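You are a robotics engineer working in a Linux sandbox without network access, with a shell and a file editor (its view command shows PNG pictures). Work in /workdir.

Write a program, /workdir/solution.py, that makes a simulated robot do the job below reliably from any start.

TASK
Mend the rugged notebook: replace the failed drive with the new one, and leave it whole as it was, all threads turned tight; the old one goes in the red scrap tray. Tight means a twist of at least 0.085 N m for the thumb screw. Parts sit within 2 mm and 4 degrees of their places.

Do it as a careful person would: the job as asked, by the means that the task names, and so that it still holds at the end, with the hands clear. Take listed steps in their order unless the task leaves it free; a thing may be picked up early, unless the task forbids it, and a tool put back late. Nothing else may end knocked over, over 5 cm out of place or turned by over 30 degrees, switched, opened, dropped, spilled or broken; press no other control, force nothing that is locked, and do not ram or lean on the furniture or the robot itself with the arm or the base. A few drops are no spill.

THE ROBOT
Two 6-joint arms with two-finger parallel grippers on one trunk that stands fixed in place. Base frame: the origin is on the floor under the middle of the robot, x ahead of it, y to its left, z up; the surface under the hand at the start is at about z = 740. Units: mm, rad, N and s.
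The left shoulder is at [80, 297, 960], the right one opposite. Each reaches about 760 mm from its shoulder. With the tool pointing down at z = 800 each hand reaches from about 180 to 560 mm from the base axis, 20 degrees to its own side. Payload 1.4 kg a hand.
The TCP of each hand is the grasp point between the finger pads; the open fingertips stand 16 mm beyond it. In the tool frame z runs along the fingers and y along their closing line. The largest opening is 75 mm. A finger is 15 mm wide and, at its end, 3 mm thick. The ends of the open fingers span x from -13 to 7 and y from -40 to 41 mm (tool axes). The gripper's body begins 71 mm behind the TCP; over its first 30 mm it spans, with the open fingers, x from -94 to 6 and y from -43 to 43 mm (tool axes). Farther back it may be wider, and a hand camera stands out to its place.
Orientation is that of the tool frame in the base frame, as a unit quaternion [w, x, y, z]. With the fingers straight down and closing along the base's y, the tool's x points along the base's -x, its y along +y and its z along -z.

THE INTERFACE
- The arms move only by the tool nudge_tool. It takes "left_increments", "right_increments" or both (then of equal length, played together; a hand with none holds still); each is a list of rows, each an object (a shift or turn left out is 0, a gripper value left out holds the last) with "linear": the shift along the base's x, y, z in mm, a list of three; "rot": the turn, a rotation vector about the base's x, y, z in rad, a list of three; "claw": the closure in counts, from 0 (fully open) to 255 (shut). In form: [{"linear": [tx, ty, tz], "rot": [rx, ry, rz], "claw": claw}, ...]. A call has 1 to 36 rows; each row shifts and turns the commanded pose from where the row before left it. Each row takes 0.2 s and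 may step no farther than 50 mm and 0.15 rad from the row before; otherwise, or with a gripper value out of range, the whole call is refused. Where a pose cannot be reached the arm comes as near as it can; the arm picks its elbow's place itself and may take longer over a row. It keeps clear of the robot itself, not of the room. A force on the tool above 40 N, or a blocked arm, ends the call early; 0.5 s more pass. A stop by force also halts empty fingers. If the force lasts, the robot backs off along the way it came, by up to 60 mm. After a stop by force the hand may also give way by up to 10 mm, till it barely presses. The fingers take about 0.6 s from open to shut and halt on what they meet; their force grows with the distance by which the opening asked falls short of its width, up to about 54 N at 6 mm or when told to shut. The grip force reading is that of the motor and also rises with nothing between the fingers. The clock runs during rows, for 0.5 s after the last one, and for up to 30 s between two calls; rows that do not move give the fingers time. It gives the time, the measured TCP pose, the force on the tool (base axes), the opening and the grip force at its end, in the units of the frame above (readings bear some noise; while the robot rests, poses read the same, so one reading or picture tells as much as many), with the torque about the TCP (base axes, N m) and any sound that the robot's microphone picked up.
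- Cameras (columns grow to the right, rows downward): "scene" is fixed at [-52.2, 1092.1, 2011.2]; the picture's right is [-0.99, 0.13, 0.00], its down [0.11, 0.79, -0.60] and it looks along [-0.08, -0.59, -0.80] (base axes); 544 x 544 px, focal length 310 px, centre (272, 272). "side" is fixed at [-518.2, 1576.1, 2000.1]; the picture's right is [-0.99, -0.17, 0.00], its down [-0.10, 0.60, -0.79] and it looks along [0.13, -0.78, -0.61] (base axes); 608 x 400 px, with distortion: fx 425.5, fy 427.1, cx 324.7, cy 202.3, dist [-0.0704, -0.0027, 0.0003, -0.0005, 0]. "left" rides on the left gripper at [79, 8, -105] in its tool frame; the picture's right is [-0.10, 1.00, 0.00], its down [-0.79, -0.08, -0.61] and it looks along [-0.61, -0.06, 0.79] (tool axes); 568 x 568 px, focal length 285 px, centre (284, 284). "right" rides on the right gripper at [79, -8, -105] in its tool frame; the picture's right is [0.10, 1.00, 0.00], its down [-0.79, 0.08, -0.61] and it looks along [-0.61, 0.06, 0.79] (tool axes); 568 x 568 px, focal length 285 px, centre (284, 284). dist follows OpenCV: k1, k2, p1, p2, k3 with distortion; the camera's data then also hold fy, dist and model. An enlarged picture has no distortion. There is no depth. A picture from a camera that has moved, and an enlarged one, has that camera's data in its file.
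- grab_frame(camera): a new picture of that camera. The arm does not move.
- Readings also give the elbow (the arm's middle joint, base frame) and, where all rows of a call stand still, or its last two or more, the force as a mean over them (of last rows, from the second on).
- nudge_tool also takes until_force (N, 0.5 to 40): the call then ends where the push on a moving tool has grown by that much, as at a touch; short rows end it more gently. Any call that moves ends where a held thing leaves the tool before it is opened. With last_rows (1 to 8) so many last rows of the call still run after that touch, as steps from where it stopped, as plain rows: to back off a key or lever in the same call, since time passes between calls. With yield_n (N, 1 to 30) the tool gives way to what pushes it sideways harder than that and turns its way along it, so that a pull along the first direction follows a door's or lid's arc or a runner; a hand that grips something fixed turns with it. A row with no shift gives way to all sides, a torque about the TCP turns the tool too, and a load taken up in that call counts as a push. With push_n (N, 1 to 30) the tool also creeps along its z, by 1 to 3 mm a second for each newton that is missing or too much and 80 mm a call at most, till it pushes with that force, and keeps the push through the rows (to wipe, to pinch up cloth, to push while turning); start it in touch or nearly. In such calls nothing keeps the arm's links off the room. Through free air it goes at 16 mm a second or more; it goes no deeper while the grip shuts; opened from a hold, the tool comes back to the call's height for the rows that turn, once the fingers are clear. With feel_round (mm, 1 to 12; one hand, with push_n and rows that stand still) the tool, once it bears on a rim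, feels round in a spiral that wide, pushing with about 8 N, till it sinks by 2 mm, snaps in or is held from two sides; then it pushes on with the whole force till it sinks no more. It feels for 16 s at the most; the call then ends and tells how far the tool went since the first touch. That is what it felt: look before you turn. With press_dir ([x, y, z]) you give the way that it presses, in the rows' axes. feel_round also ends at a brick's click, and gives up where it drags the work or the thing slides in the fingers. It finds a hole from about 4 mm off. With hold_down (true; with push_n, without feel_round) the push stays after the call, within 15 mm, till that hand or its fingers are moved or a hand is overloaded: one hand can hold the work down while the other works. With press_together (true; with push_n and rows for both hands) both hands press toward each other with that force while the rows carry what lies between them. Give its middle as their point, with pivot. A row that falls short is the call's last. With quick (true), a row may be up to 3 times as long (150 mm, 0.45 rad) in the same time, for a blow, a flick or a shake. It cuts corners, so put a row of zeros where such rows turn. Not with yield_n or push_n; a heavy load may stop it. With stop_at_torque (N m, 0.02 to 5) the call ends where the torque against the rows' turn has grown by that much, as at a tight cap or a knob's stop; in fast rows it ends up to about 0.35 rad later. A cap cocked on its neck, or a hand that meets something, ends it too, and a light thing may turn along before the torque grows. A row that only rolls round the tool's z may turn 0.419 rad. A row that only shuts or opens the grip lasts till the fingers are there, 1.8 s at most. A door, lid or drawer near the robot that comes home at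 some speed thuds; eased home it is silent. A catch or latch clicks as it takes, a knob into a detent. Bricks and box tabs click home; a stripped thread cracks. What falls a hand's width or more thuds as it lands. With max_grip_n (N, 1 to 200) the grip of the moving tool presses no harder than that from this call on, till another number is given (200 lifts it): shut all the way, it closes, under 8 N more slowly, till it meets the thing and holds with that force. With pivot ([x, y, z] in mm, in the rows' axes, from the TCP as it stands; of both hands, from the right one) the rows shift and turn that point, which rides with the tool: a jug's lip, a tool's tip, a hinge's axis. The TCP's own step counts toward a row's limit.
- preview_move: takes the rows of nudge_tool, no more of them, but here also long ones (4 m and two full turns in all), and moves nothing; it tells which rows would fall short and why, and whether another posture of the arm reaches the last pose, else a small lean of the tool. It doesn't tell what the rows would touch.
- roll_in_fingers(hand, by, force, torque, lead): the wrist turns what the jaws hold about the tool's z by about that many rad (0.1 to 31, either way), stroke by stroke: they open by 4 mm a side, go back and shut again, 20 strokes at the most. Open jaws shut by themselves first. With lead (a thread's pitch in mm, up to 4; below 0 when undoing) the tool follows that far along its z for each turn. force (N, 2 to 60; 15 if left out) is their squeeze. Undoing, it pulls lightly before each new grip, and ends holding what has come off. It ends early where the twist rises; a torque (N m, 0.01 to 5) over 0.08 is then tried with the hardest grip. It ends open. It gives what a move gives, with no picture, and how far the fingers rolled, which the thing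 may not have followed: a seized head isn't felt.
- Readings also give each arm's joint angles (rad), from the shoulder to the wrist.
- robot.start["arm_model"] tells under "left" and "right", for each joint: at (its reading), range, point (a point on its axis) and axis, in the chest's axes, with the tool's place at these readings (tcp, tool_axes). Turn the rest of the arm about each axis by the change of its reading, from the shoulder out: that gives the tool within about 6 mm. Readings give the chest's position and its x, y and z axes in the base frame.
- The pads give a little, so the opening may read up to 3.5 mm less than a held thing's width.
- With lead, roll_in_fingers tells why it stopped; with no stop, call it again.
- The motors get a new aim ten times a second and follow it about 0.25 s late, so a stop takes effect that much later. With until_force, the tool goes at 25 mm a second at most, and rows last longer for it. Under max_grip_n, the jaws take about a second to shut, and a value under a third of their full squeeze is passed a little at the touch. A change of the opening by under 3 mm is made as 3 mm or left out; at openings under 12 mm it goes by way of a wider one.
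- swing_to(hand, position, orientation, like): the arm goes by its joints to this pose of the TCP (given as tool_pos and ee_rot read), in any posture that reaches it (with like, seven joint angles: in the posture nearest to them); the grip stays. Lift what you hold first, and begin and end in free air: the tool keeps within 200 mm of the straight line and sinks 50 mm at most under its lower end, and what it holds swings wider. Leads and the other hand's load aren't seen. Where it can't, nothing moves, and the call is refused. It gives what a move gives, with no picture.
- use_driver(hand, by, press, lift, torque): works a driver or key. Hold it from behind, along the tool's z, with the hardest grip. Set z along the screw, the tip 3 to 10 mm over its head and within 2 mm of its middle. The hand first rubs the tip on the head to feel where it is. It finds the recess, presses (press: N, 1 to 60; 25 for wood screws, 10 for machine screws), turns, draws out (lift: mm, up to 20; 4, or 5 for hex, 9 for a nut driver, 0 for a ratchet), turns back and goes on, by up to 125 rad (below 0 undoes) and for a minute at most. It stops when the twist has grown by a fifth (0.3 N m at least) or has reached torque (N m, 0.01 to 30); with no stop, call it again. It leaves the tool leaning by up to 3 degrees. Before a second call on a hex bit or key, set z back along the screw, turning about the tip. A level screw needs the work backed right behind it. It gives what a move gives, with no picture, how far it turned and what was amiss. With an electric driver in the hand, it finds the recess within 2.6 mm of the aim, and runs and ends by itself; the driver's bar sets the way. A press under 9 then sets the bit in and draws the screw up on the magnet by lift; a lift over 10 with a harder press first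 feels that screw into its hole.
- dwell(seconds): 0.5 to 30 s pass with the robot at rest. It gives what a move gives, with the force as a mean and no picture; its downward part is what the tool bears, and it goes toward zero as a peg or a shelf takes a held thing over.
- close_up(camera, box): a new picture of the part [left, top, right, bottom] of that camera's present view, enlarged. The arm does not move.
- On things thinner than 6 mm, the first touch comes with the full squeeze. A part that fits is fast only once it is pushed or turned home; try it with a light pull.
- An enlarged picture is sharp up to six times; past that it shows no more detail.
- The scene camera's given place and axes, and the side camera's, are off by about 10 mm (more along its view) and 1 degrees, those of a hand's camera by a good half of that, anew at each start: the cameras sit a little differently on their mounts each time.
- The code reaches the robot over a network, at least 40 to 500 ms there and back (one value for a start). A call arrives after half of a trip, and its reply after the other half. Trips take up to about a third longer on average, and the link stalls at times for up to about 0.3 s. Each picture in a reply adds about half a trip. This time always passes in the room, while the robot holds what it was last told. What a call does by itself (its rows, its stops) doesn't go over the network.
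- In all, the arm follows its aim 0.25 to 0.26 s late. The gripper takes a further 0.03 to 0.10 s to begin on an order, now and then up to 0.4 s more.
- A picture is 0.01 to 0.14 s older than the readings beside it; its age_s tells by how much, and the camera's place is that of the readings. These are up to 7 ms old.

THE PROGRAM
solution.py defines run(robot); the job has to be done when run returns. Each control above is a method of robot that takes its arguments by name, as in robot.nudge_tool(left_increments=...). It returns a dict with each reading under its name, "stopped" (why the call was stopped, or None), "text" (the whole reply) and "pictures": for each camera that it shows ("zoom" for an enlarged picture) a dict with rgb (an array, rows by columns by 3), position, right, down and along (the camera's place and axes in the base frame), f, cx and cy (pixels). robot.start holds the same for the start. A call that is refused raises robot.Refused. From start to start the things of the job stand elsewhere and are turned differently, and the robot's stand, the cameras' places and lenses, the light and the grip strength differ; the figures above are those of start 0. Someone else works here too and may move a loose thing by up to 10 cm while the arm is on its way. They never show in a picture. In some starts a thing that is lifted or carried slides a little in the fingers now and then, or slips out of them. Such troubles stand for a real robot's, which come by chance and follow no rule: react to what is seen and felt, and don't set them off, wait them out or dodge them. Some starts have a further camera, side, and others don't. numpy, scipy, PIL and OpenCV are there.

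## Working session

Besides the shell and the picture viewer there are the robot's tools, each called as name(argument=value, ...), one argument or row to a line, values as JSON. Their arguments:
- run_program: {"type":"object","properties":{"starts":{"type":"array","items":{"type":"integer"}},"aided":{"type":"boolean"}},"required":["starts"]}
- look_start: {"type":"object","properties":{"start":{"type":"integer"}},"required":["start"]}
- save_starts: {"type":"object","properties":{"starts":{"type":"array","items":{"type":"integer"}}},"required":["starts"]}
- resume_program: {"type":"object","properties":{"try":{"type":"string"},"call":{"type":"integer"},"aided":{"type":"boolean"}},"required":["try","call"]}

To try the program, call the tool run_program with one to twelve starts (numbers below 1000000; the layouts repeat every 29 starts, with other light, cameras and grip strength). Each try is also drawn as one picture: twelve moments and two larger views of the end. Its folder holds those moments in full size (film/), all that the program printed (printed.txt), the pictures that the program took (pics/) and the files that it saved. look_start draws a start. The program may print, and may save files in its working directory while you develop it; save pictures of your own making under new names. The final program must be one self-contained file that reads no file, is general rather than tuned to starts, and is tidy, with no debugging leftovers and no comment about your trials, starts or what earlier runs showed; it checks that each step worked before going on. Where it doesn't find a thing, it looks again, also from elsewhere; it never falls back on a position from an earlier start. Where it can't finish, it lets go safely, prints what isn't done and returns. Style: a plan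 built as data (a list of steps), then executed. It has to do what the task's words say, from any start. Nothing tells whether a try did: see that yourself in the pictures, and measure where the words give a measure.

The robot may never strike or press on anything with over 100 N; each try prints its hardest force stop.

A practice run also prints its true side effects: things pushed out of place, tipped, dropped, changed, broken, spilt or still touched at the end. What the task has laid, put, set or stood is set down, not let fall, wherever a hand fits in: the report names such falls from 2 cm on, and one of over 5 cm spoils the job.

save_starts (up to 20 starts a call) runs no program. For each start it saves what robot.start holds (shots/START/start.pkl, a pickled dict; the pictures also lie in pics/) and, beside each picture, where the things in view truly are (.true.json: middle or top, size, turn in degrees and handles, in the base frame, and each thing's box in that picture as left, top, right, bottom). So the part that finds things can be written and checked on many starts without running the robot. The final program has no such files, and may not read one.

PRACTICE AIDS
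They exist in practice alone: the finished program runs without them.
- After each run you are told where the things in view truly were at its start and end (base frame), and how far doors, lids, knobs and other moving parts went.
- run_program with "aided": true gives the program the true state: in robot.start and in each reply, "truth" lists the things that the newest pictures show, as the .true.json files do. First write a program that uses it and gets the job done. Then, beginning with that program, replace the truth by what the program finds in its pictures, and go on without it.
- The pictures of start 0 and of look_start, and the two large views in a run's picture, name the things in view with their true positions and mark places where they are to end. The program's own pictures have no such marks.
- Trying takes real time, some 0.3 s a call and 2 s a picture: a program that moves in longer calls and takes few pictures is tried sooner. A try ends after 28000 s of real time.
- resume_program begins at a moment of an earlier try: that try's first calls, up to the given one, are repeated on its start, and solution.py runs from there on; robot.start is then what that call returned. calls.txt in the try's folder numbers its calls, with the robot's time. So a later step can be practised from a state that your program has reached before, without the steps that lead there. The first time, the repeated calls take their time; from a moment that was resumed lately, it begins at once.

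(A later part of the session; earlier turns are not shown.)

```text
gn 0.38 [ 0.29 -0.13 -1.02  0.04  0.07 -0.05]
[260] look notebook:0.85 cover:0.92 battery:0.84 right screw:0.84
[260]   offset [-0.09  0.05 13.15 -0.02  0.03  0.06] [13.19 13.13 13.16 13.09]
[262] look notebook:0.84 cover:0.97 battery:0.89 right screw:0.74
[262]   offset [ 0.16 -0.01  4.07 -0.05 -0.12  0.06] [4.1  3.93 4.26 4.08]
[264] look notebook:0.91 cover:0.98 battery:0.94 right screw:0.95
[264]   align 0.19 [-0.14  0.02 -0.18 -0.1  -0.3  -0.05]
[266] look notebook:0.83 cover:0.92 battery:0.88 right screw:0.90
[266]   offset [-0.04  0.03 12.89 -0.1  -0.21  0.05] [12.97 12.61 13.23 12.88]
[268] look notebook:0.83 cover:0.96 battery:0.89 right screw:0.89
[268]   offset [ 0.22 -0.03  3.65 -0.11 -0.29  0.07] [3.72 3.31 4.09 3.68]
[270] look notebook:0.89 cover:0.94 battery:0.89 right screw:1.00
[271]   align 0.52 [ 0.51 -0.17 -1.34  0.09  0.21 -0.05]
[273] look notebook:0.92 cover:0.94 battery:0.88 right screw:0.90
[273]   offset [-0.85  0.43 13.68  0.05  0.16  0.04] [13.65 13.85 13.45 13.65]
[275] look notebook:0.84 cover:0.97 battery:0.89 right screw:0.74
[275]   offset [ 0.21 -0.03  3.79 -0.01 -0.12  0.04] [3.76 3.72 3.9  3.86]
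[277] look notebook:0.91 cover:0.97 battery:0.88 right screw:1.00
[277]   align 0.28 [-0.14 -0.01  0.13 -0.06 -0.09  0.15]
[279] look notebook:0.87 cover:0.92 battery:0.88 right screw:0.95
[279]   offset [-0.07 -0.03 13.09  0.01  0.04  0.23] [13.09 13.13 13.04 13.07]
[281] look notebook:0.85 cover:0.97 battery:0.84 right screw:0.74
[281]   offset [ 0.17 -0.11  3.81 -0.04 -0.13  0.21] [3.82 3.68 3.99 3.85]
the battery doesn't go into its seat
[281] == mark trouble281
[281] #### FAILED 17 fit the battery cpu 23.94 time 415.70 [('service cover', [411.0, 215.0, 789.0], -90.0, 0), ('drive', [237.0, -125.0, 750.0], 110.0, 0), ('clip-in battery', [323.0, 215.0, 786.0], -90.0, 0), ('rugged notebook', [385.0, 215.0, 771.0], -90.0, 0)]
[281] == mark 17
Traceback (most recent call last):
  File "solution.py", line 1413, in run
    try: main(job)
         ~~~~^^^^^
  File "solution.py", line 1405, in main
    steps(job,0,2); steps(job,17); steps(job,8,9); steps(job,10,11)
                    ~~~~~^^^^^^^^
  File "solution.py", line 1403, in steps
    for k,(text,action,*args) in list(enumerate(PLAN))[first:stop]: step(job,k,text,action,*args)
                                                                    ~~~~^^^^^^^^^^^^^^^^^^^^^^^^^
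  File "solution.py", line 1401, in step
    assert ok
           ^^
AssertionError

[281] == mark end

start 17: the program ran to its end; ended at 448 s after 310 calls; force stops 0; side effects: wl battery is still touched; picture: runs/033_start17/film.png
truly, at the start (base frame, mm): service cover middle [561.0, 215.0, 789.0], turned -90.0 degrees; drive middle [395.0, -127.0, 750.0], turned -45.0 degrees; clip-in battery middle [473.0, 215.0, 782.0], turned -90.0 degrees; thumb screw middle [611.0, 303.0, 786.0], turned -90.0 degrees; thumb screw middle [611.0, 127.0, 786.0], turned -90.0 degrees; red scrap tray top [668.0, -93.0, 744.0], turned -88.0 degrees; rugged notebook middle [535.0, 215.0, 771.0], turned -90.0 degrees; screw block middle [510.0, -50.0, 748.0], turned -90.0 degrees; steel thumb nut middle [381.0, -315.0, 757.0], turned 90.0 degrees; cooler clip middle [429.0, -315.0, 762.0], turned -90.0 degrees; steel thumb nut middle [381.0, -361.0, 757.0], turned 90.0 degrees; cooler clip middle [429.0, -360.0, 762.0], turned -90.0 degrees; parts block middle [405.0, -385.0, 746.0], turned -90.0 degrees
truly, at the end (base frame, mm): service cover middle [561.0, 215.0, 789.0], turned -90.0 degrees; drive middle [395.0, -127.0, 750.0], turned -45.0 degrees; clip-in battery middle [473.0, 215.0, 788.0], turned -90.0 degrees; thumb screw middle [611.0, 127.0, 786.0], turned -90.0 degrees; red scrap tray top [668.0, -93.0, 744.0], turned -88.0 degrees; rugged notebook middle [535.0, 215.0, 771.0], turned -90.0 degrees; steel thumb nut middle [381.0, -407.0, 757.0], turned 90.0 degrees; steel thumb nut middle [381.0, -453.0, 757.0], turned 90.0 degrees; steel thumb nut middle [381.0, -361.0, 757.0], turned 90.0 degrees; beeper middle [429.0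, -405.0, 754.0], turned -90.0 degrees; parts block middle [405.0, -385.0, 746.0], turned -90.0 degrees; cooler clip middle [429.0, -360.0, 762.0], turned -90.0 degrees; steel thumb nut middle [381.0, -315.0, 757.0], turned 90.0 degrees; cooler clip middle [429.0, -315.0, 762.0], turned -90.0 degrees; processor pad middle [400.0, -535.0, 746.0], turned -90.0 degrees; screw block middle [510.0, -50.0, 748.0], turned -90.0 degrees
gn 0.54 [ 0.21 -0.14 -0.11 -0.22 -0.37  0.03]
[289] look notebook:0.81 cover:0.98 battery:0.93 right screw:0.90
[289]   offset [-0.15  0.16 13.26  0.09  0.17 -0.02] [13.16 13.5  12.95 13.29]
[291] look notebook:0.73 cover:0.97 battery:0.88 right screw:1.00
[291]   offset [ 0.21  0.09  5.19 -0.01 -0.23 -0.03] [5.1  5.08 5.39 5.37]
[293] look notebook:0.99 cover:0.96 battery:0.94 right screw:1.00
[293]   align 0.59 [ 0.41 -0.25 -0.49 -0.09 -0.15 -0.01]
[295] look notebook:0.77 cover:0.96 battery:0.93 right screw:1.00
[295]   offset [-0.01  0.14 13.07  0.03 -0.05 -0.02] [12.99 13.1  13.06 13.16]
[297] look notebook:0.78 cover:0.97 battery:0.91 right screw:1.00
[297]   offset [ 0.17  0.05  4.75 -0.   -0.23 -0.01] [4.65 4.64 4.94 4.93]
[299] look notebook:0.94 cover:0.96 battery:0.93 right screw:1.00
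[299]   align 0.35 [-0.14 -0.18 -0.27 -0.15 -0.4  -0.03]
[301] look notebook:0.68 cover:0.96 battery:0.92 right screw:1.00
[301]   offset [-0.1   0.12 13.67  0.03  0.02  0.12] [13.62 13.74 13.59 13.71]
[303] look notebook:0.73 cover:0.97 battery:0.89 right screw:1.00
[303]   offset [ 0.21  0.04  4.91 -0.02 -0.25  0.1 ] [4.82 4.77 5.14 5.08]
[305] look notebook:0.95 cover:0.95 battery:0.94 right screw:1.00
[306]   align 0.31 [-0.01 -0.06 -0.51  0.    0.37  0.02]
[308] look notebook:0.83 cover:0.95 battery:0.93 right screw:1.00
[308]   offset [-0.18  0.1  13.67  0.03 -0.03 -0.03] [13.59 13.71 13.63 13.75]
[310] look notebook:0.75 cover:0.98 battery:0.89 right screw:1.00
[310]   offset [ 0.2   0.07  5.3  -0.03 -0.28 -0.03] [5.22 5.12 5.58 5.47]
the battery doesn't go into its seat
[310] == mark trouble310
[310] #### FAILED 17 fit the battery cpu 23.93 time 448.00 [('service cover', [561.0, 215.0, 789.0], -90.0, 0), ('drive', [395.0, -127.0, 750.0], -45.0, 0), ('clip-in battery', [473.0, 215.0, 788.0], -90.0, 0), ('rugged notebook', [535.0, 215.0, 771.0], -90.0, 0)]
[310] == mark 17
Traceback (most recent call last):
  File "solution.py", line 1413, in run
    try: main(job)
         ~~~~^^^^^
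  File "solution.py", line 1405, in main
    steps(job,0,2); steps(job,17); steps(job,8,9); steps(job,10,11)
                    ~~~~~^^^^^^^^
  File "solution.py", line 1403, in steps
    for k,(text,action,*args) in list(enumerate(PLAN))[first:stop]: step(job,k,text,action,*args)
                                                                    ~~~~^^^^^^^^^^^^^^^^^^^^^^^^^
  File "solution.py", line 1401, in step
    assert ok
           ^^
AssertionError

[310] == mark end

start 20: the program ran to its end; ended at 428 s after 293 calls; force stops 0; side effects: wl battery is still touched; picture: runs/033_start20/film.png
truly, at the start (base frame, mm): service cover middle [511.0, 115.0, 789.0], turned -90.0 degrees; drive middle [352.0, -198.0, 750.0], turned 106.0 degrees; clip-in battery middle [423.0, 115.0, 782.0], turned -90.0 degrees; thumb screw middle [561.0, 203.0, 786.0], turned -90.0 degrees; thumb screw middle [561.0, 27.0, 786.0], turned -90.0 degrees; red scrap tray top [624.0, -175.0, 744.0], turned -76.0 degrees; screw block middle [460.0, -150.0, 748.0], turned -90.0 degrees; white precision screwdriver middle [330.0, 645.0, 747.0], turned -178.0 degrees; blue precision screwdriver middle [372.0, 645.0, 747.0], turned 4.0 degrees; steel thumb nut middle [331.0, -415.0, 757.0], turned 90.0 degrees; cooler clip middle [379.0, -415.0, 762.0], turned -90.0 degrees; red precision screwdriver middle [422.0, 645.0, 747.0], turned 4.0 degrees; rugged notebook middle [485.0, 115.0, 771.0], turned -90.0 degrees; yellow precision screwdriver middle [471.0, 645.0, 747.0], turned 2.0 degrees; steel thumb nut middle [331.0, -461.0, 757.0], turned 90.0 degrees; cooler clip middle [379.0, -460.0, 762.0], turned -90.0 degrees
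truly, at the end (base frame, mm): service cover middle [511.0, 115.0, 789.0], turned -90.0 degrees; drive middle [352.0, -198.0, 750.0], turned 106.0 degrees; clip-in battery middle [423.0, 115.0, 787.0], turned -90.0 degrees; thumb screw middle [561.0, 27.0, 786.0], turned -90.0 degrees; red scrap tray top [624.0, -175.0, 744.0], turned -76.0 degrees; rugged notebook middle [485.0, 115.0, 771.0], turned -90.0 degrees; steel thumb nut middle [331.0, -415.0, 757.0], turned 90.0 degrees; cooler clip middle [379.0, -415.0, 762.0], turned -90.0 degrees; steel thumb nut middle [331.0, -461.0, 757.0], turned 90.0 degrees; cooler clip middle [379.0, -460.0, 762.0], turned -90.0 degrees; steel thumb nut middle [331.0, -507.0, 757.0], turned 90.0 degrees; parts block middle [355.0, -485.0, 746.0], turned -90.0 degrees; beeper middle [379.0, -505.0, 754.0], turned -90.0 degrees; steel thumb nut middle [331.0, -553.0, 757.0], turned 90.0 degrees; screw block middle [460.0, -150.0, 748.0], turned -90.0 degrees; notebook leaflet middle [721.0, 143.0, 873.0], turned -90.0 degrees
gn 0.25 [-0.03 -0.2  -0.49 -0.02 -0.01 -0.02]
[265] look notebook:0.94 cover:0.97 battery:0.86 right screw:1.00
[265]   offset [ 0.05  0.19 12.79  0.04  0.07 -0.01] [12.75 12.88 12.66 12.8 ]
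[267] look notebook:0.87 cover:0.97 battery:0.89 right screw:1.00
[267]   offset [ 0.11  0.18  4.53 -0.02 -0.03  0.02] [4.55 4.49 4.59 4.53]
[269] look notebook:0.90 cover:0.97 battery:0.88 right screw:1.00
[272]   align 0.49 [ 0.14 -0.36 -0.32 -0.09 -0.16 -0.  ]
[274] look notebook:0.95 cover:0.97 battery:0.87 right screw:1.00
[274]   offset [ 0.13  0.15 12.74 -0.03 -0.04 -0.03] [12.78 12.67 12.83 12.72]
[276] look notebook:0.84 cover:0.97 battery:0.89 right screw:1.00
[276]   offset [ 0.11  0.19  4.75 -0.1  -0.18  0.12] [4.85 4.48 5.08 4.71]
[278] look notebook:0.97 cover:0.97 battery:0.86 right screw:1.00
[278]   align 0.56 [-0.52 -0.01 -0.94  0.02 -0.01 -0.02]
[280] look notebook:0.94 cover:0.97 battery:0.89 right screw:1.00
[280]   offset [ 0.05  0.21 12.53 -0.03  0.02 -0.01] [12.59 12.47 12.57 12.45]
[282] look notebook:0.86 cover:0.96 battery:0.89 right screw:1.00
[282]   offset [ 0.13  0.21  4.45 -0.08 -0.1   0.01] [4.55 4.26 4.67 4.38]
[284] look notebook:0.95 cover:0.96 battery:0.89 right screw:1.00
[289]   align 0.26 [-0.05  0.02 -0.95  0.1  -0.06  0.  ]
[291] look notebook:0.94 cover:0.96 battery:0.91 right screw:1.00
[291]   offset [ 0.11  0.17 12.49 -0.09 -0.02  0.11] [12.64 12.32 12.66 12.34]
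[293] look notebook:0.85 cover:0.97 battery:0.89 right screw:0.84
[293]   offset [ 0.13  0.13  4.13  0.09 -0.12  0.06] [3.9  4.24 4.05 4.4 ]
the battery doesn't go into its seat
[293] == mark trouble293
[293] #### FAILED 17 fit the battery cpu 23.30 time 428.00 [('service cover', [511.0, 115.0, 789.0], -90.0, 0), ('drive', [352.0, -198.0, 750.0], 106.0, 0), ('clip-in battery', [423.0, 115.0, 787.0], -90.0, 0), ('rugged notebook', [485.0, 115.0, 771.0], -90.0, 0)]
[293] == mark 17
Traceback (most recent call last):
  File "solution.py", line 1413, in run
    try: main(job)
         ~~~~^^^^^
  File "solution.py", line 1405, in main
    steps(job,0,2); steps(job,17); steps(job,8,9); steps(job,10,11)
                    ~~~~~^^^^^^^^
  File "solution.py", line 1403, in steps
    for k,(text,action,*args) in list(enumerate(PLAN))[first:stop]: step(job,k,text,action,*args)
                                                                    ~~~~^^^^^^^^^^^^^^^^^^^^^^^^^
  File "solution.py", line 1401, in step
    assert ok
           ^^
AssertionError

[293] == mark end
```

```bash
cd /workdir && ls && wc -l src/* && cat src/job.py
```

```text
an.py
an2.py
ba.py
build.py
dev.py
devhead.py
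e.py
ehead.py
ev.sh
exp_head.py
kin.py
lagrep.py
lagview.py
lay.py
m1.py
model.tpl
mont.py
offl.py
old
pics
rep.sh
runs
shares.py
shots
show.py
solution.py
src
start0
summ.py
tpl.py
   56 src/geom.py
  233 src/hand.py
   12 src/head.py
  480 src/job.py
   95 src/model.py
  212 src/vision.py
  243 src/world.py
 1331 total
# ---------------------------------------------------------------- the skills

QUARTER = np.pi / 2
DRIVE_GRIPS = (0, 0, 10.8), [(-QUARTER, 5.2), (QUARTER, 5.2), (0, 22), (np.pi, 22)]
GRIPS = {   # the spot that the fingertips reach down to; for each way of taking the thing, the hand's yaw and the width
    "battery": ((0, 0, 19.8), [(-QUARTER, 51.6), (QUARTER, 51.6)]),
    "cover": ((0, 0, 4.8), [(-QUARTER, 11.6), (QUARTER, 11.6)]),
    "caddy": ((0, -39.4, 13.2), [(0, 5), (np.pi, 5)]),
    "old drive": DRIVE_GRIPS, "new drive": DRIVE_GRIPS}
TILTS = (0.25, 0.35, 0.45, 0.0, 0.6)
ENTRY = {"battery": 18.5, "cover": 5.5, "caddy": 10, "new drive": 6.5}      # how far over its seat a part first meets it
RIM = (-52, -131, 46)       # where the other hand holds the notebook down
SCREWS = {"cover": ("left screw", "right screw"), "caddy": ("inner screw",)}
PITCH, THREAD, HEAD = 0.7, 5.0, 12.8        # of a thumb screw: mm a turn, how far it runs in, its width in the jaws
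LEFT_AREA, RIGHT_AREA = (-60, 230), (-140, -220)    # beside the notebook: where parts wait, where they change hands
SAFE = BENCH + 75
ATTEMPTS = 5


class Unseen(Trouble):
    """A picture doesn't show a thing where it should be."""

    def __init__(self, part, hand):
        super().__init__(f"I don't see the {part.name} where it should be")
        self.part, self.hand = part, hand


def pinching(spot, yaw, tilt):
    """The tool pose whose fingertips reach down to a spot and close on what stands on it."""
    T = pointing((0, 0, 0), yaw, tilt)
    T[:3, 3] = np.array(spot) - [*apply(T, (0.5, 0, 12.5))[:2], apply(T, [(6, 0, 16), (-6, 0, 16)])[:, 2].min()]
    return T


class Job(World):

    # -- getting about

    def held(self, hand):
        return next((part for part in self.parts.values() if part.hand is hand), None)

    def fly(self, hand, T):
        """Goes to pose T over everything that stands on the bench."""
        part = self.held(hand)
        low = apply(part.at, part.corners) if part else np.array([(0, 0, 20)])
        ends = [raised(end, max(SAFE - apply(end, low)[:, 2].min(), 0)) for end in (hand.pose, T)]
        stops = [stop for stop, before in zip([*ends, T], [hand.pose, *ends]) if norm(gap(stop, before) * [1, 1, 1, 99, 99, 99]) > 2]
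        hand.travel(*stops, speed=110 if part else 170)

    def retire(self, hand):
        """Takes a hand out of the other's way."""
        T = pointing((310, 420 * hand.side, 980), 0, 0.2)
        if norm(gap(T, hand.pose)[:3]) > 30:
            self.fly(hand, T)

    def hover(self, hand, place, height=240, yaw=0.0, tilt=0.05):
        """Brings a hand high over a place on the bench, or as near to that as it can, leaning toward the place."""
        T = pointing((max(place[0] - 30, 260), place[1], BENCH + height), yaw, tilt)
        bearing = hand.bearing(T)
        nearer = [placed(*place[:2], BENCH, bearing) @ pointing((-30 - 300 * lean, 0, height), 0, lean) for lean in (0.2, 0.35, 0.5, 0.7)]
        self.retire(hand.other)
        self.fly(hand, next(filter(hand.reaches, [T, *nearer]), nearer[-1]))

    def see(self, hand, *needed):
        for part in self.look(hand, *needed):
            raise Unseen(part, hand)

    def align(self, hand, part, aim, within, **where):
        """Looks and corrects in turn till the tool is at the pose that aim() gives."""
        for _ in range(4):
            before = aim()
            self.see(hand, part)
            was = hand.links
            miss = hand.settle(aim(), within, **where)
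            note("  align", miss, gap(aim(), hand.pose) * DEG)
            if np.abs(hand.links - was).max() < 0.01 and norm(gap(aim(), before)[:3]) < 1:
                return

    # -- finding

    def calibrate(self, hand):
        """Finds how the camera truly sits on the gripper, from the fingertips before the wall."""
        for height, tilt in ((1080, 1.15), (1120, 1.25), (1150, 1.05)):
            hand.travel(pointing((380, 300 * hand.side, height), 0, tilt), speed=200)
            rays, tips = [], []
            for opening in (25, OPEN):
                hand.drive([], opening=opening, still=3)
                view = View(self.robot.close_up(camera=hand.name, box=[150, 130, 430, 410])["pictures"]["zoom"])
                rays += [view.rays(pixel)[:2] for pixel in fingertips(view)]
                tips += [(6, side * (hand.opening / 2 + 1.57), 15.5) for side in (-1, 1)]

            def misses(step):
                at = apply(inv(moved(hand.mount, step)), tips)
                return np.r_[1400 * (at[:, :2] / at[:, 2:] - rays).ravel(), step[:3] / 6, step[3:] / 0.01]

            fit = least_squares(misses, np.zeros(6)) if len(rays) == len(tips) else None
            note("calibrate", fit and fit.cost, fit and fit.x * DEG)
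            if fit and fit.cost < 20:
                hand.mount = moved(hand.mount, fit.x)
                return
        raise Trouble(f"I don't see the {hand.name} fingertips")

    def find(self, part, hand, place, within=300, levels=(BENCH,), poses=()):
        """Looks for a thing round a place, from one side after the other."""
        for offset in ((0, 0), (70, 0), (0, 110), (0, -110), (-70, 0), (120, 100), (120, -100)):
            self.hover(hand, np.add(place[:2], offset))
            if self.spot(part, hand, place, within, levels, poses):
                return
        raise Trouble(f"I don't find the {part.name}")

    def survey(self):
        for hand in self.hands:
            self.calibrate(hand)
        self.notebook.at = pose()
        for name in SEATS.keys() - {"new drive"}:
            self.seat(self.parts[name])
        self.find(self.notebook, self.left, (410, 190))
        for hand, place, *how in ((self.left, (20, 0, 0), 160, 0, 0.2), (self.left, (30, 20, 0), 120, -QUARTER, 0.25),
                                  (self.right, (-70, -130, 0), 190, 0.7, 0.3), (self.right, (-10, -120, 0), 110, 0.7, 0.7)):
            self.hover(hand, apply(self.notebook.at, place), *how)
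            self.see(hand, self.notebook)

    def sites(self, hand, area, shape, yaws, leaving=None):
        """Yields free places on the bench for a thing of this shape, the nearest to an area first; looks farther if need be."""
        middle, bare = apply(self.notebook.at, (*area, 0)), 0
        for ahead, aside in ((0, 50), (110, 110), (0, 160)):
            self.hover(hand, middle + (ahead, aside * hand.side, 0))
            points, seen = self.bare(hand, self.view(hand))
            bare, found = bare | seen, []
            if leaving:
                bare[leaving.covers(points, 10)] = 1
            for yaw in yaws:
                outline = apply(placed(0, 0, 0, yaw), shape.corners + 12 * np.sign(shape.corners))[:, :2] / CELL + 40
                kernel = cv2.fillConvexPoly(np.zeros((81, 81), np.uint8), cv2.convexHull(np.int32(outline.round())), 1)
                free = points[::3, ::3][cv2.erode(bare, kernel)[::3, ::3] > 0]
                found += [(norm(at - middle), placed(*at[:2], 0, yaw + yaw_of(self.notebook.at))) for at in free]
            note("sites", len(found))
            yield from (Site(self.bench, T) for _, T in sorted(found, key=lambda pair: pair[0])[:200])

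    # -- taking

    def grips(self, part, hand, T, tilts=TILTS):
        """The ways (the tool's pose on the thing, the width) in which a hand can hold a thing that is at pose T."""
        spot, ways = GRIPS[part.name]
        for (yaw, width), tilt in product(ways, tilts):
            if self.reaches(hand, T @ pinching(spot, yaw, tilt)):
                yield pinching(spot, yaw, tilt), width

    def reaches(self, hand, T):
        return hand.reaches(T) and hand.reaches(raised(T, 70))

    def route(self, part, hand, sites, start=None, **how):
        """The grip, its width and the first of these sites to which a hand can take a thing; None if there is none."""
        grips = list(self.grips(part, hand, part.at if start is None else start, **how))
        for site in sites if grips else ():
            for grip, width in grips:
                if self.reaches(hand, site.base.at @ site.at @ grip):
                    return grip, width, site
        return None

    def grasp(self, part, hand, grip, width):
        self.retire(hand.other)
        self.fly(hand, raised(part.at @ grip, 60))
        hand.jaws(OPEN)
        self.see(hand, part)
        hand.travel(raised(part.at @ grip, 20), speed=70)
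        self.align(hand, part, lambda: raised(part.at @ grip, 18), 1.0)
        hand.press(part.at @ grip, 1, 25, width + 12)
        note("  at grip", gap(hand.pose, part.at @ grip) * DEG, hand.force)
        hand.jaws(0)
        note("  shut", hand.opening, gap(hand.pose, part.at @ grip) * DEG)
        require(-3.5 < hand.opening - width < 1.5, f"the fingers have missed the {part.name}")
        self.attach(part, hand)
        hand.heard = ""
        self.look(hand)
        for screw in SCREWS.get(part.name, ()):
            self.parts[screw].at = self.parts[screw].base = None

    def lift(self, part):
        """Lifts a thing that should be free; one that its screws still hold isn't forced."""
        hand, start = part.hand, part.hand.pose
        if part.origin.base is self.notebook:
            hand.drive(hand.line(raised(start, 16), 20), 0, still=2)
            note("  lifted", gap(hand.pose, start) * DEG, hand.force)
            if hand.pose[2, 3] < start[2, 3] + 4:
                hand.press(start, 0)
                self.release(part, part.origin)
                for screw in SCREWS.get(part.name, ()):
                    self.undo(screw)
                raise Trouble(f"the {part.name} doesn't come up")
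        hand.drive(hand.line(raised(start, 35), 30), 0, still=1)
        hand.expect_load(2)

    def pull(self, part):
        """Pulls a clipped part straight up, while the other hand holds the notebook down."""
        hand, other = part.hand, part.hand.other
        hold = pinching(RIM, other.bearing(self.notebook.at @ pose(RIM)) - yaw_of(self.notebook.at) - 0.1, 0.85)
        other.jaws(0)
        self.fly(other, self.notebook.at @ moved(hold, (-30, -35, 40)))
        self.look(other)
        other.travel(raised(self.notebook.at @ hold, 12), raised(self.notebook.at @ hold, 7), speed=60)
        other.settle(raised(self.notebook.at @ hold, 5), 2.5)
        other.press(self.notebook.at @ hold, 20)
        note("  holding", gap(other.pose, self.notebook.at @ hold) * DEG, other.force)
        start = hand.pose
        try:
            hand.drive(hand.line(raised(start, 65), 25), 0, still=2)
            note("  pulled", gap(hand.pose, start) * DEG, hand.force)
            if hand.pose[2, 3] < start[2, 3] + 40:
                hand.press(start, 0)
                raise Trouble(f"the {part.name} doesn't come out")
        finally:
            other.press(self.notebook.at @ hold, 0, start=20)
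            other.travel(raised(self.notebook.at @ hold, 12), self.notebook.at @ moved(hold, (-30, -35, 40)), speed=80)
            self.retire(other)
            self.loosen(self.notebook, 1)
        hand.expect_load(2)

    # -- putting

    def holding(self, part, site, height=0):
        """The tool's pose with a held thing so high over a site."""
        return raised(site.base.at @ site.at, height) @ inv(part.at)

    def release(self, part, site):
        hand = part.hand
        self.rest(part, site.base, site.at[2, 3])
        self.withdraw(hand)

    def withdraw(self, hand):
        hand.jaws(hand.opening + 13)
        hand.expect_load(0)
        hand.drive(hand.line(raised(hand.pose, 25), 50), still=1)
        hand.travel(raised(hand.pose, 25), opening=OPEN)

    def put(self, part, site):
        """Sets a held thing down."""
        hand = part.hand
        self.fly(hand, self.holding(part, site, 45))
        self.see(hand, part, *({site.base} & {self.parts["tray"]}))
        hand.travel(self.holding(part, site, 25), speed=50)
        self.look(hand)
        hand.settle(self.holding(part, site, 22), 2, point=part.at[:3, 3])
        hand.press(self.holding(part, site), 2, 25)
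        note("  put", gap(hand.pose, self.holding(part, site)) * DEG, hand.force)
        require(gap(hand.pose, self.holding(part, site))[2] < 6, f"the {part.name} doesn't come down to its place")
        self.release(part, site)
        self.see(hand, part)

    def offset(self, part):
        """How far a part lies beside its seat, and how high over it its highest corner is."""
        T = inv(self.notebook.at @ SEATS[part.name]) @ part.pose
        note("  offset", gap(T, pose()) * DEG, apply(T, part.corners)[:, 2])
        return norm(T[:2, 3]), apply(T, part.corners)[:, 2].max()

    def lower(self, part, seat):
        """Lowers a held part into its seat."""
        hand, entry = part.hand, ENTRY[part.name]
        self.fly(hand, self.holding(part, seat, entry + 25))
        self.see(hand, self.notebook, part)
        mark(self, "over " + part.name)
        for _ in range(6):
            hand.travel(self.holding(part, seat, entry + 4), speed=40)
            self.align(hand, part, lambda: self.holding(part, seat, entry + 3), 0.7,
                       span=np.abs(part.corners).max(), point=part.at[:3, 3])
            hand.press(self.holding(part, seat, max(entry - 4, 0)), 1, 15)
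            self.look(hand)
            if self.offset(part)[1] > entry - 1.5:
                continue
            hand.press(self.holding(part, seat), 3, 15)
            self.look(hand)
            if self.offset(part)[1] < 3:
                return
        raise Trouble(f"the {part.name} doesn't go into its seat")

    def click(self, part, seat):
        """Presses a clip-in part till it is heard to snap home, or else withstands a light pull."""
        hand = part.hand
        for force in (16, 24, 31):
            hand.press(self.holding(part, seat), force)
            note("  pressed", force, gap(hand.pose, self.holding(part, seat)) * DEG, hand.force, hand.heard)
            hand.press(self.holding(part, seat), 0, start=force)
            if "snap" in hand.heard:
                return
        start = hand.pose
        hand.drive(hand.line(raised(start, 8), 20), 0, still=2)
        note("  tried", gap(hand.pose, start) * DEG, hand.force)
        require(hand.pose[2, 3] < start[2, 3] + 3, f"the {part.name} doesn't snap home")
        hand.press(start, 0)

    def insert(self, part, seat):
        hand = part.hand
        if "snap" not in hand.heard:
            self.lower(part, seat)
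            if part.name not in SCREWS:
                self.click(part, seat)
        self.release(part, seat)
        self.loosen(self.notebook, 0.5)
        self.see(hand, part)
        beside, over = self.offset(part)
        require(beside < 2 and over < 2, f"the {part.name} doesn't sit in its place")

    def carry(self, part, hand, sites, **how):
        """Takes a thing to the first of these sites that suits; goes on with one that is on its way already."""
        if part.hand is None:
            route = self.route(part, hand, sites, **how)
            require(route, f"I find no way for the {part.name}")
            grip, width, part.goal = route
            note("route", part.name, hand.name, width, np.arccos(-grip[2, 2]), part.goal.at[:3, 3], yaw_of(part.goal.at))
            clipped = part.base is self.notebook and part.name not in SCREWS and self.offset(part)[1] < 10
            self.grasp(part, hand, grip, width)
            (self.pull if clipped else self.lift)(part)
        (self.insert if part.goal.base is self.notebook else self.put)(part, part.goal)

    def deliver(self, part, hand, sites, **how):
        """Carries a thing with this hand; where that can't reach it, the other hand first sets it down between them."""
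        if part.hand is hand.other or not (part.hand or self.route(part, hand, sites, **how)):
            stops = self.sites(self.right, RIGHT_AREA, part, np.arange(-1.5, 1.6, 0.5), part)
            self.carry(part, hand.other, (stop for stop in stops if self.route(part, hand, sites, stop.base.at @ stop.at, **how)))
        self.carry(part, hand, sites, **how)

    # -- screws

    def stroke(self, hand, seat):
        """The tilt, and the yaws from and to, with which the hand turns a screw farthest in one stroke."""
        bearing, best = hand.bearing(seat) - yaw_of(seat), (0,)
        for tilt in (0.25, 0.35, 0.45, 0.55, 0.65, 0.72):
            ends = []
            for way in SIDES:
                yaws = bearing + way * np.arange(0, 1.55, 0.1)
                ends += list(takewhile(lambda yaw: hand.reaches(seat @ pinching((0, 0, 20), yaw, tilt)), yaws))[-1:]
            if ends:
                best = max(best, (ends[0] - ends[1] - 1.5 * tilt, tilt, ends[1], ends[0]))
        require(best[0] > 0, "a screw is out of reach")
        return best[1:]

    def work(self, screw, way):
        """Turns a thumb screw, stroke by stroke: out till it is free (way 1), or in till it is tight (way -1)."""
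        hand = self.left
        self.retire(self.right)
        tilt, *ends = self.stroke(hand, self.notebook.at @ SEATS[screw.name])
        begin, end = ends[::way]
        note("stroke", tilt, begin, end)

        def grip(yaw, height):
            return self.notebook.at @ SEATS[screw.name] @ pinching((0, 0, 1 + height), yaw, tilt)

        def arc(first, last, height, pace, hop=0):
            shares = np.linspace(0, 1, int(abs(last - first) / pace) + 2)[1:]
            return hand.track(grip(first + (last - first) * s, height + hop * abs(np.sin(np.pi * s)) ** 0.5) for s in shares)

        def inspect(first, last):
            self.seat(screw, THREAD / 2, (0.7, 0.7, 3, 0.05, 0.05, 0.01))
            hand.travel(grip(first, 24), opening=50)
            self.see(hand, self.notebook)
            hand.drive(arc(first, last, 24, 0.28), still=3, quick=True)
            self.see(hand, screw)
            note("  screw", gap(screw.at, self.notebook.at @ SEATS[screw.name]) * DEG, truths())
            return (inv(self.notebook.at @ SEATS[screw.name]) @ screw.at)[2, 3]

        def turn(height, squeeze):
            quick = bool(0.3 < height < THREAD - 1.2)
            hand.drive(arc(begin, end, height, 0.28 if quick else 0.14), 2.5, 0, still=1, max_grip_n=squeeze, quick=quick)
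            width, twist = hand.opening, hand.torque[2]
            note("  turn" if way > 0 else "  screwed", height, squeeze, width, twist, gap(hand.pose, grip(end, height))[:3])
            require(abs(width - HEAD) < 2, f"the fingers have missed the {screw.name}")
            hand.drive(arc(end, begin, height, 0.28, 3), opening=26, still=1, quick=True)
            note("     back", gap(hand.pose, grip(begin, height))[:3])
            return twist

        self.fly(hand, grip(end, 24))
        height = np.clip(inspect(end, begin) * (1 if way > 0 else 1.4), 0, THREAD)
        strokes = int(((THREAD - height if way > 0 else height) / PITCH + 0.3) * 2 * np.pi / abs(end - begin)) + 1
        hand.settle(grip(begin, 20), 1.2)
        hand.drive(hand.line(grip(begin, height), 30), opening=26, still=1)
        twists = []
        for count in range(strokes):
            height = np.clip(height + (end - begin) / 2 / np.pi * PITCH, 0, THREAD)
            twists.append(turn(height, 200 if way > 0 and count == 0 else 22))
        if way < 0:
            free, tight = np.median(twists[:5]), 0
            for _ in range(10):
                tight = tight + 1 if turn(0, 200) > free + 0.1 else 0
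                if tight == 2:
                    break
            require(tight == 2, f"the {screw.name} doesn't get tight")
        hand.drive(hand.line(grip(begin, 24), 50), still=1)
        height = inspect(begin, end)
        require(height > THREAD / 2 if way > 0 else height < 1.5, f"the {screw.name} hasn't run its whole way")

    # -- the steps of the plan

    def undo(self, name):
        self.work(self.parts[name], 1)

    def tighten(self, name):
        self.work(self.parts[name], -1)

    def remove(self, name):
        """Takes a part out of the notebook and sets it down on the left; the cover, with its screws, on the battery."""
        part, battery = self.parts[name], self.parts["battery"]
        if name == "cover":
            sites = [Site(battery, placed(0, 0, battery.boxes[:, 5].max()))]
        else:
            sites = self.sites(self.left, LEFT_AREA, self.parts["cover"] if part is battery else part, (QUARTER, 0))
        self.carry(part, self.left, sites)

    def seek(self, name, place):
        self.find(self.parts[name], self.right, apply(self.notebook.at, (*place, 0)))

    def install(self, name):
        self.deliver(self.parts[name], self.left, [Site(self.notebook, SEATS[name])])

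    def scrap(self, name):
        spots = [Site(self.parts["tray"], placed(x, y, 4, yaw)) for x, y in ((0, 0), (-11, -14), (11, 14)) for yaw in (0, np.pi)]
        self.deliver(self.parts[name], self.right, spots, tilts=(*TILTS, 0.7, 0.8, 0.87))

    # -- mishaps

    def recover(self, trouble):
        """Frees the hands, and looks for what has slipped out of them or isn't where it was."""
        for hand in self.hands:
            part = self.held(hand)
            if part and hand.opening < 2:
                self.drop(part)
            elif part and norm(gap(hand.pose, self.holding(part, part.origin))[:3]) < 6:
                self.release(part, part.origin)
            elif not part and hand.pose[2, 3] < SAFE:
                self.withdraw(hand)
        if isinstance(trouble, Unseen) and not trouble.part.hand:
            part, hand = trouble.part, trouble.hand
            if part.base is self.notebook:
                self.find(self.notebook, hand, self.notebook.at[:3, 3], 150)
            if part.base is not self.notebook or part.name in GRIPS and self.look(hand, part):
                self.find(part, hand, part.at[:3, 3], 150, {BENCH, round(part.at[2, 3] / 3 - BENCH / 3) * 3 + BENCH})

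    def drop(self, part):
        """Looks for a thing that has slipped out of the fingers, below where that happened."""
        hand, fell, origin = part.hand, part.pose, part.origin.base.at @ part.origin.at
        self.suppose(part, placed(*fell[:2, 3], BENCH, yaw_of(fell)), hand, True)
        self.withdraw(hand)
        levels = {BENCH, BENCH + 15, BENCH + 30, BENCH + 46}
        self.find(part, hand, fell[:3, 3], 70, levels, [raised(origin, 3)])

    def attempt(self, action, *arguments):
        """Does a step of the plan, anew after each mishap; tells whether it is done."""
        trouble = None
        for _ in range(ATTEMPTS):
            try:
                if trouble:
                    self.recover(trouble)
                action(self, *arguments)
                return True
            except Trouble as mishap:
                print(mishap)
                mark(self, f"trouble{Spy.n}")
                trouble = mishap
        return False


PLAN = [
    ("find the notebook", Job.survey),
    ("take out the battery", Job.remove, "battery"),
    ("undo the cover's left screw", Job.undo, "left screw"),
    ("undo the cover's right screw", Job.undo, "right screw"),
    ("take off the cover", Job.remove, "cover"),
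    ("undo the caddy's screw", Job.undo, "inner screw"),
    ("take off the caddy", Job.remove, "caddy"),
    ("take out the failed drive", Job.remove, "old drive"),
    ("find the new drive", Job.seek, "new drive", (-140, -280)),
    ("fit the new drive", Job.install, "new drive"),
    ("find the scrap tray", Job.seek, "tray", (60, -300)),
    ("put the failed drive in the tray", Job.scrap, "old drive"),
    ("fit the caddy", Job.install, "caddy"),
    ("tighten the caddy's screw", Job.tighten, "inner screw"),
    ("fit the cover", Job.install, "cover"),
    ("tighten the cover's left screw", Job.tighten, "left screw"),
    ("tighten the cover's right screw", Job.tighten, "right screw"),
    ("fit the battery", Job.install, "battery"),
]
```

```bash
cd /workdir && cat ev.sh rep.sh build.py devhead.py ehead.py e.py && ./ev.sh 033
```

```text
#!/bin/bash
# ev.sh NNN : events of a batch
for d in /workdir/runs/$1_*; do echo "=== $(basename $d)"; grep -v "^\[" $d/printed.txt | grep -v "^ \|^$\|^Traceback" | cut -c1-150 | uniq -c | head -12; grep "STOP\|FAILED\|blocked\|out of reach\|thud" $d/printed.txt | cut -c1-150 | head -12; grep "#### done" $d/printed.txt | tail -1 | cut -c1-90; done
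#!/bin/bash
# rep.sh run [from-call] : compact log
awk -v n="${2:-0}" '{ if (match($0,/^\[[0-9]+\]/)) c=substr($0,2,RLENGTH-2)+0; if (c>=n) print }' /workdir/runs/$1/printed.txt | grep -v "^\[[0-9]*\]  *\(turn\|back\) \|== mark\|^ *[~^]*$\|t=time.process\|def main\|try: main" | sed "s/thumb screw/S/g; s/service cover/cover/; s/clip-in //; s/rugged //; s/\.0\b//g; s/'//g; s/notebook:/nb:/" | cut -c1-${3:-230}
# build.py [try mark] : src + devhead + e.py -> solution.py (dev); e.py defines main(job)
import sys,pickle,base64,zlib,os
SRC=['head','model0','geom','model','hand','vision','world','job']
def source(): return '\n\n'.join(open(f'/workdir/src/{f}.py').read() for f in SRC if os.path.exists(f'/workdir/src/{f}.py'))
if __name__=='__main__':
    s=source()+'\n\n'+open('/workdir/devhead.py').read()+open('/workdir/ehead.py').read()+open('/workdir/e.py').read(); state='None'
    if len(sys.argv)>2:
        d=pickle.load(open(f'/workdir/runs/{sys.argv[1]}/log.pkl','rb'))['marks'][sys.argv[2]]; print('resume at call',d['n'])
        state=repr(base64.b64encode(zlib.compress(pickle.dumps(d))))
    s+=f'''
STATE={state}
def run(robot):
    robot=Spy(robot)
    job=load(robot,pickle.loads(zlib.decompress(base64.b64decode(STATE)))) if STATE else Job(robot)
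    try: main(job)
    except Exception:
        import traceback; print(traceback.format_exc())
    mark(job,'end'); flush()
'''
    compile(s,'solution.py','exec'); open('/workdir/solution.py','w').write(s)
import pickle, base64, zlib, time
np.set_printoptions(precision=2, suppress=True, linewidth=220)
def _f(a):
    if isinstance(a, dict): return ' '.join(f'{getattr(k,"name",k)}:{_f(v)}' for k, v in a.items())
    if isinstance(a, (float, np.floating)): return f'{a:.2f}'
    return str(a)
class Spy:
    n = 0
    log = []
    def __init__(s, robot): s._r = robot; s.start = robot.start; s.Refused = robot.Refused
    def __getattr__(s, k):
        def call(**kw):
            r = getattr(s._r, k)(**kw); Spy.n += 1
            Spy.log.append((Spy.n, k, kw, {a: b for a, b in r.items() if a != 'pictures'}))
            if r.get('stopped'): note('STOP', r['stopped'][:150])
            extra = [a for a in r if 'sound' in a or 'out of reach' in a or 'heard' in a]
            if extra: note('EXTRA', {a: r[a] for a in extra})
            return r
        return call
def note(*a): print(f'[{Spy.n}]', *map(_f, a))
def dump(job):
    hs = [{k: v for k, v in h.__dict__.items() if k not in ('robot', 'other')} for h in job.hands]
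    ps = {n: {**{k: v for k, v in p.__dict__.items() if k not in ('boxes', 'rows', 'hand', 'slot', 'base', 'body', 'corners', 'origin', 'goal')}, 'sites': [x and (x.base.name, x.at) for x in (p.origin, p.goal)], 'base': p.base and p.base.name, 'hand': p.hand and p.hand.name, 'slot': p.slot} for n, p in job.parts.items()}
    return pickle.loads(pickle.dumps(dict(n=Spy.n, hands=hs, parts=ps, doubt=job.doubt, memo=getattr(job, 'memo', None))))
def load(robot, d, cls=None):
    job = object.__new__(cls or Job); job.robot = robot; job.hands = []
    for h in d['hands']:
        H = object.__new__(Hand); H.__dict__.update(pickle.loads(pickle.dumps(h))); H.robot = robot; job.hands.append(H)
    job.slots = {hand: slice(15 * k, 15 * k + 15) for k, hand in enumerate(job.hands)}
    job.parts = {name: Part(name, boxes, slice(30 + 6 * k, 36 + 6 * k)) for k, (name, boxes) in enumerate(SHAPES.items())}
    job.size = 30 + 6 * len(SHAPES); M = np.zeros((job.size, len(d['doubt']))); M[:30, :30] = np.eye(30)
    for n, p in d['parts'].items():
        if n in job.parts:
            P = job.parts[n]; M[P.slot, p['slot']] = np.eye(6)
            P.__dict__.update({k: v for k, v in p.items() if k not in ('hand', 'slot', 'base', 'sites')}); P.origin, P.goal = [x and Site(job.parts[x[0]], x[1]) for x in p.get('sites', [None, None])]; P.base = job.parts.get(p.get('base')); P.hand = {None: None, 'left': job.hands[0], 'right': job.hands[1]}[p['hand']]
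    job.left, job.right = job.hands; job.left.other, job.right.other = job.right, job.left; job.bench, job.notebook = job.parts['bench'], job.parts['notebook']
    job.doubt = M @ d['doubt'] @ M.T; job.memo = d.get('memo'); Spy.n = d['n']
    return job
MARKS = {}
SHORT = []
VIEWS = {}
def mark(job, name): MARKS[name] = dump(job); note('== mark', name)
_view = World.view
def _spied_view(self, hand):
    v = _view(self, hand); VIEWS[Spy.n] = (hand.name, dump(self)); return v
World.view = _spied_view
def flush(): pickle.dump(dict(log=Spy.log, marks=MARKS, views=VIEWS, short=SHORT), open('log.pkl', 'wb'))
DEG=np.array([1,1,1,57.3,57.3,57.3])
def last(): return Spy.log[-1][3]
def truths(*names):
    for l in Spy.log[::-1]:
        if l[1]=='grab_frame':
            return [(t['name'],t['centre'],t['yaw'],t['tilt']) for t in l[3].get('truth',[]) if 'centre' in t and any(n in t['name'] for n in names or ('screw',)) and 'block' not in t['name'] and 'driver' not in t['name']]
def step(job,k,text,action,*args):
    t=time.process_time(); ok=job.attempt(action,*args); note('#### done' if ok else '#### FAILED',k,text,'cpu',time.process_time()-t,'time',[l[3]['time_s'] for l in Spy.log if 'time_s' in l[3]][-1],truths('drive','caddy','cover','battery','rugged')); mark(job,str(k))
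    assert ok
def steps(job,first,stop=99):
    for k,(text,action,*args) in list(enumerate(PLAN))[first:stop]: step(job,k,text,action,*args)
def main(job):
    steps(job,0,2); steps(job,17); steps(job,8,9); steps(job,10,11)
    step(job,'s','scrap new',Job.scrap,'new drive')
    step(job,'b','battery again',Job.remove,'battery')
=== 033_start0
      1 stopped in row 12 (left hand): the held thing left the tool; the commanded pose is now the measured one
      5 the battery doesn't go into its seat
      1 AssertionError
[44] STOP stopped in row 12 (left hand): the held thing left the tool; the commanded pose is now the measured one
[326] #### FAILED 17 fit the battery cpu 22.60 time 600.10 [('service cover', [561.0, 215.0, 789.0], -90.0, 0), ('drive', [396.0, -91.0, 750.0], -44.0
[72] #### done 1 take out the battery cpu 9.81 time 174.40 [('service cover', [561.0, 215.
=== 033_start13
      5 the battery doesn't go into its seat
      1 AssertionError
[281] #### FAILED 17 fit the battery cpu 23.94 time 415.70 [('service cover', [411.0, 215.0, 789.0], -90.0, 0), ('drive', [237.0, -125.0, 750.0], 110.
[53] #### done 1 take out the battery cpu 2.70 time 111.70 [('service cover', [411.0, 215.
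=== 033_start17
      5 the battery doesn't go into its seat
      1 AssertionError
[310] #### FAILED 17 fit the battery cpu 23.93 time 448.00 [('service cover', [561.0, 215.0, 789.0], -90.0, 0), ('drive', [395.0, -127.0, 750.0], -45.
[52] #### done 1 take out the battery cpu 2.79 time 111.70 [('service cover', [561.0, 215.
=== 033_start2
      5 the battery doesn't go into its seat
      1 AssertionError
[343] #### FAILED 17 fit the battery cpu 25.60 time 479.50 [('service cover', [511.0, 115.0, 789.0], -90.0, 0), ('drive', [334.0, -162.0, 750.0], -56.
[52] #### done 1 take out the battery cpu 2.71 time 108.70 [('service cover', [511.0, 115.
=== 033_start20
      5 the battery doesn't go into its seat
      1 AssertionError
[293] #### FAILED 17 fit the battery cpu 23.30 time 428.00 [('service cover', [511.0, 115.0, 789.0], -90.0, 0), ('drive', [352.0, -198.0, 750.0], 106.
[53] #### done 1 take out the battery cpu 2.72 time 110.00 [('service cover', [511.0, 115.
=== 033_start3
      5 the battery doesn't go into its seat
      1 AssertionError
[314] #### FAILED 17 fit the battery cpu 24.05 time 557.70 [('service cover', [511.0, 165.0, 789.0], -90.0, 0), ('drive', [346.0, -85.0, 750.0], -114.
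[54] #### done 1 take out the battery cpu 2.75 time 129.60 [('service cover', [511.0, 165.
=== 033_start4
      5 the battery doesn't go into its seat
      1 AssertionError
[315] #### FAILED 17 fit the battery cpu 23.01 time 500.50 [('service cover', [561.0, 215.0, 789.0], -90.0, 0), ('drive', [376.0, -40.0, 750.0], 77.0,
[52] #### done 1 take out the battery cpu 2.50 time 119.70 [('service cover', [561.0, 215.
=== 033_start5
      5 the battery doesn't go into its seat
      1 AssertionError
[295] #### FAILED 17 fit the battery cpu 23.07 time 451.50 [('service cover', [461.0, 165.0, 789.0], -90.0, 0), ('drive', [295.0, -132.0, 750.0], 125.
[53] #### done 1 take out the battery cpu 3.05 time 114.60 [('service cover', [461.0, 165.
=== 033_start6
      5 the battery doesn't go into its seat
      1 AssertionError
[302] #### FAILED 17 fit the battery cpu 22.93 time 415.90 [('service cover', [461.0, 165.0, 789.0], -90.0, 0), ('drive', [299.0, -145.0, 750.0], 43.0
[52] #### done 1 take out the battery cpu 2.72 time 104.80 [('service cover', [461.0, 165.
=== 033_start7
      5 the battery doesn't go into its seat
      1 AssertionError
[301] #### FAILED 17 fit the battery cpu 23.79 time 427.70 [('service cover', [461.0, 165.0, 789.0], -90.0, 0), ('drive', [293.0, -140.0, 750.0], -137
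[53] #### done 1 take out the battery cpu 2.56 time 108.80 [('service cover', [461.0, 165.
=== 033_start8
      5 the battery doesn't go into its seat
      1 AssertionError
[315] #### FAILED 17 fit the battery cpu 23.49 time 468.10 [('service cover', [461.0, 165.0, 789.0], -90.0, 0), ('drive', [288.0, -136.0, 750.0], -50.
[54] #### done 1 take out the battery cpu 2.81 time 114.10 [('service cover', [461.0, 165.
=== 033_start9
      1 stopped in row 9 (left hand): the held thing left the tool; the commanded pose is now the measured one
      5 the battery doesn't go into its seat
      1 AssertionError
[43] STOP stopped in row 9 (left hand): the held thing left the tool; the commanded pose is now the measured one
[357] #### FAILED 17 fit the battery cpu 24.10 time 591.40 [('service cover', [511.0, 115.0, 789.0], -90.0, 0), ('drive', [347.0, -133.0, 750.0], -144
[70] #### done 1 take out the battery cpu 9.86 time 159.20 [('service cover', [511.0, 115.
```

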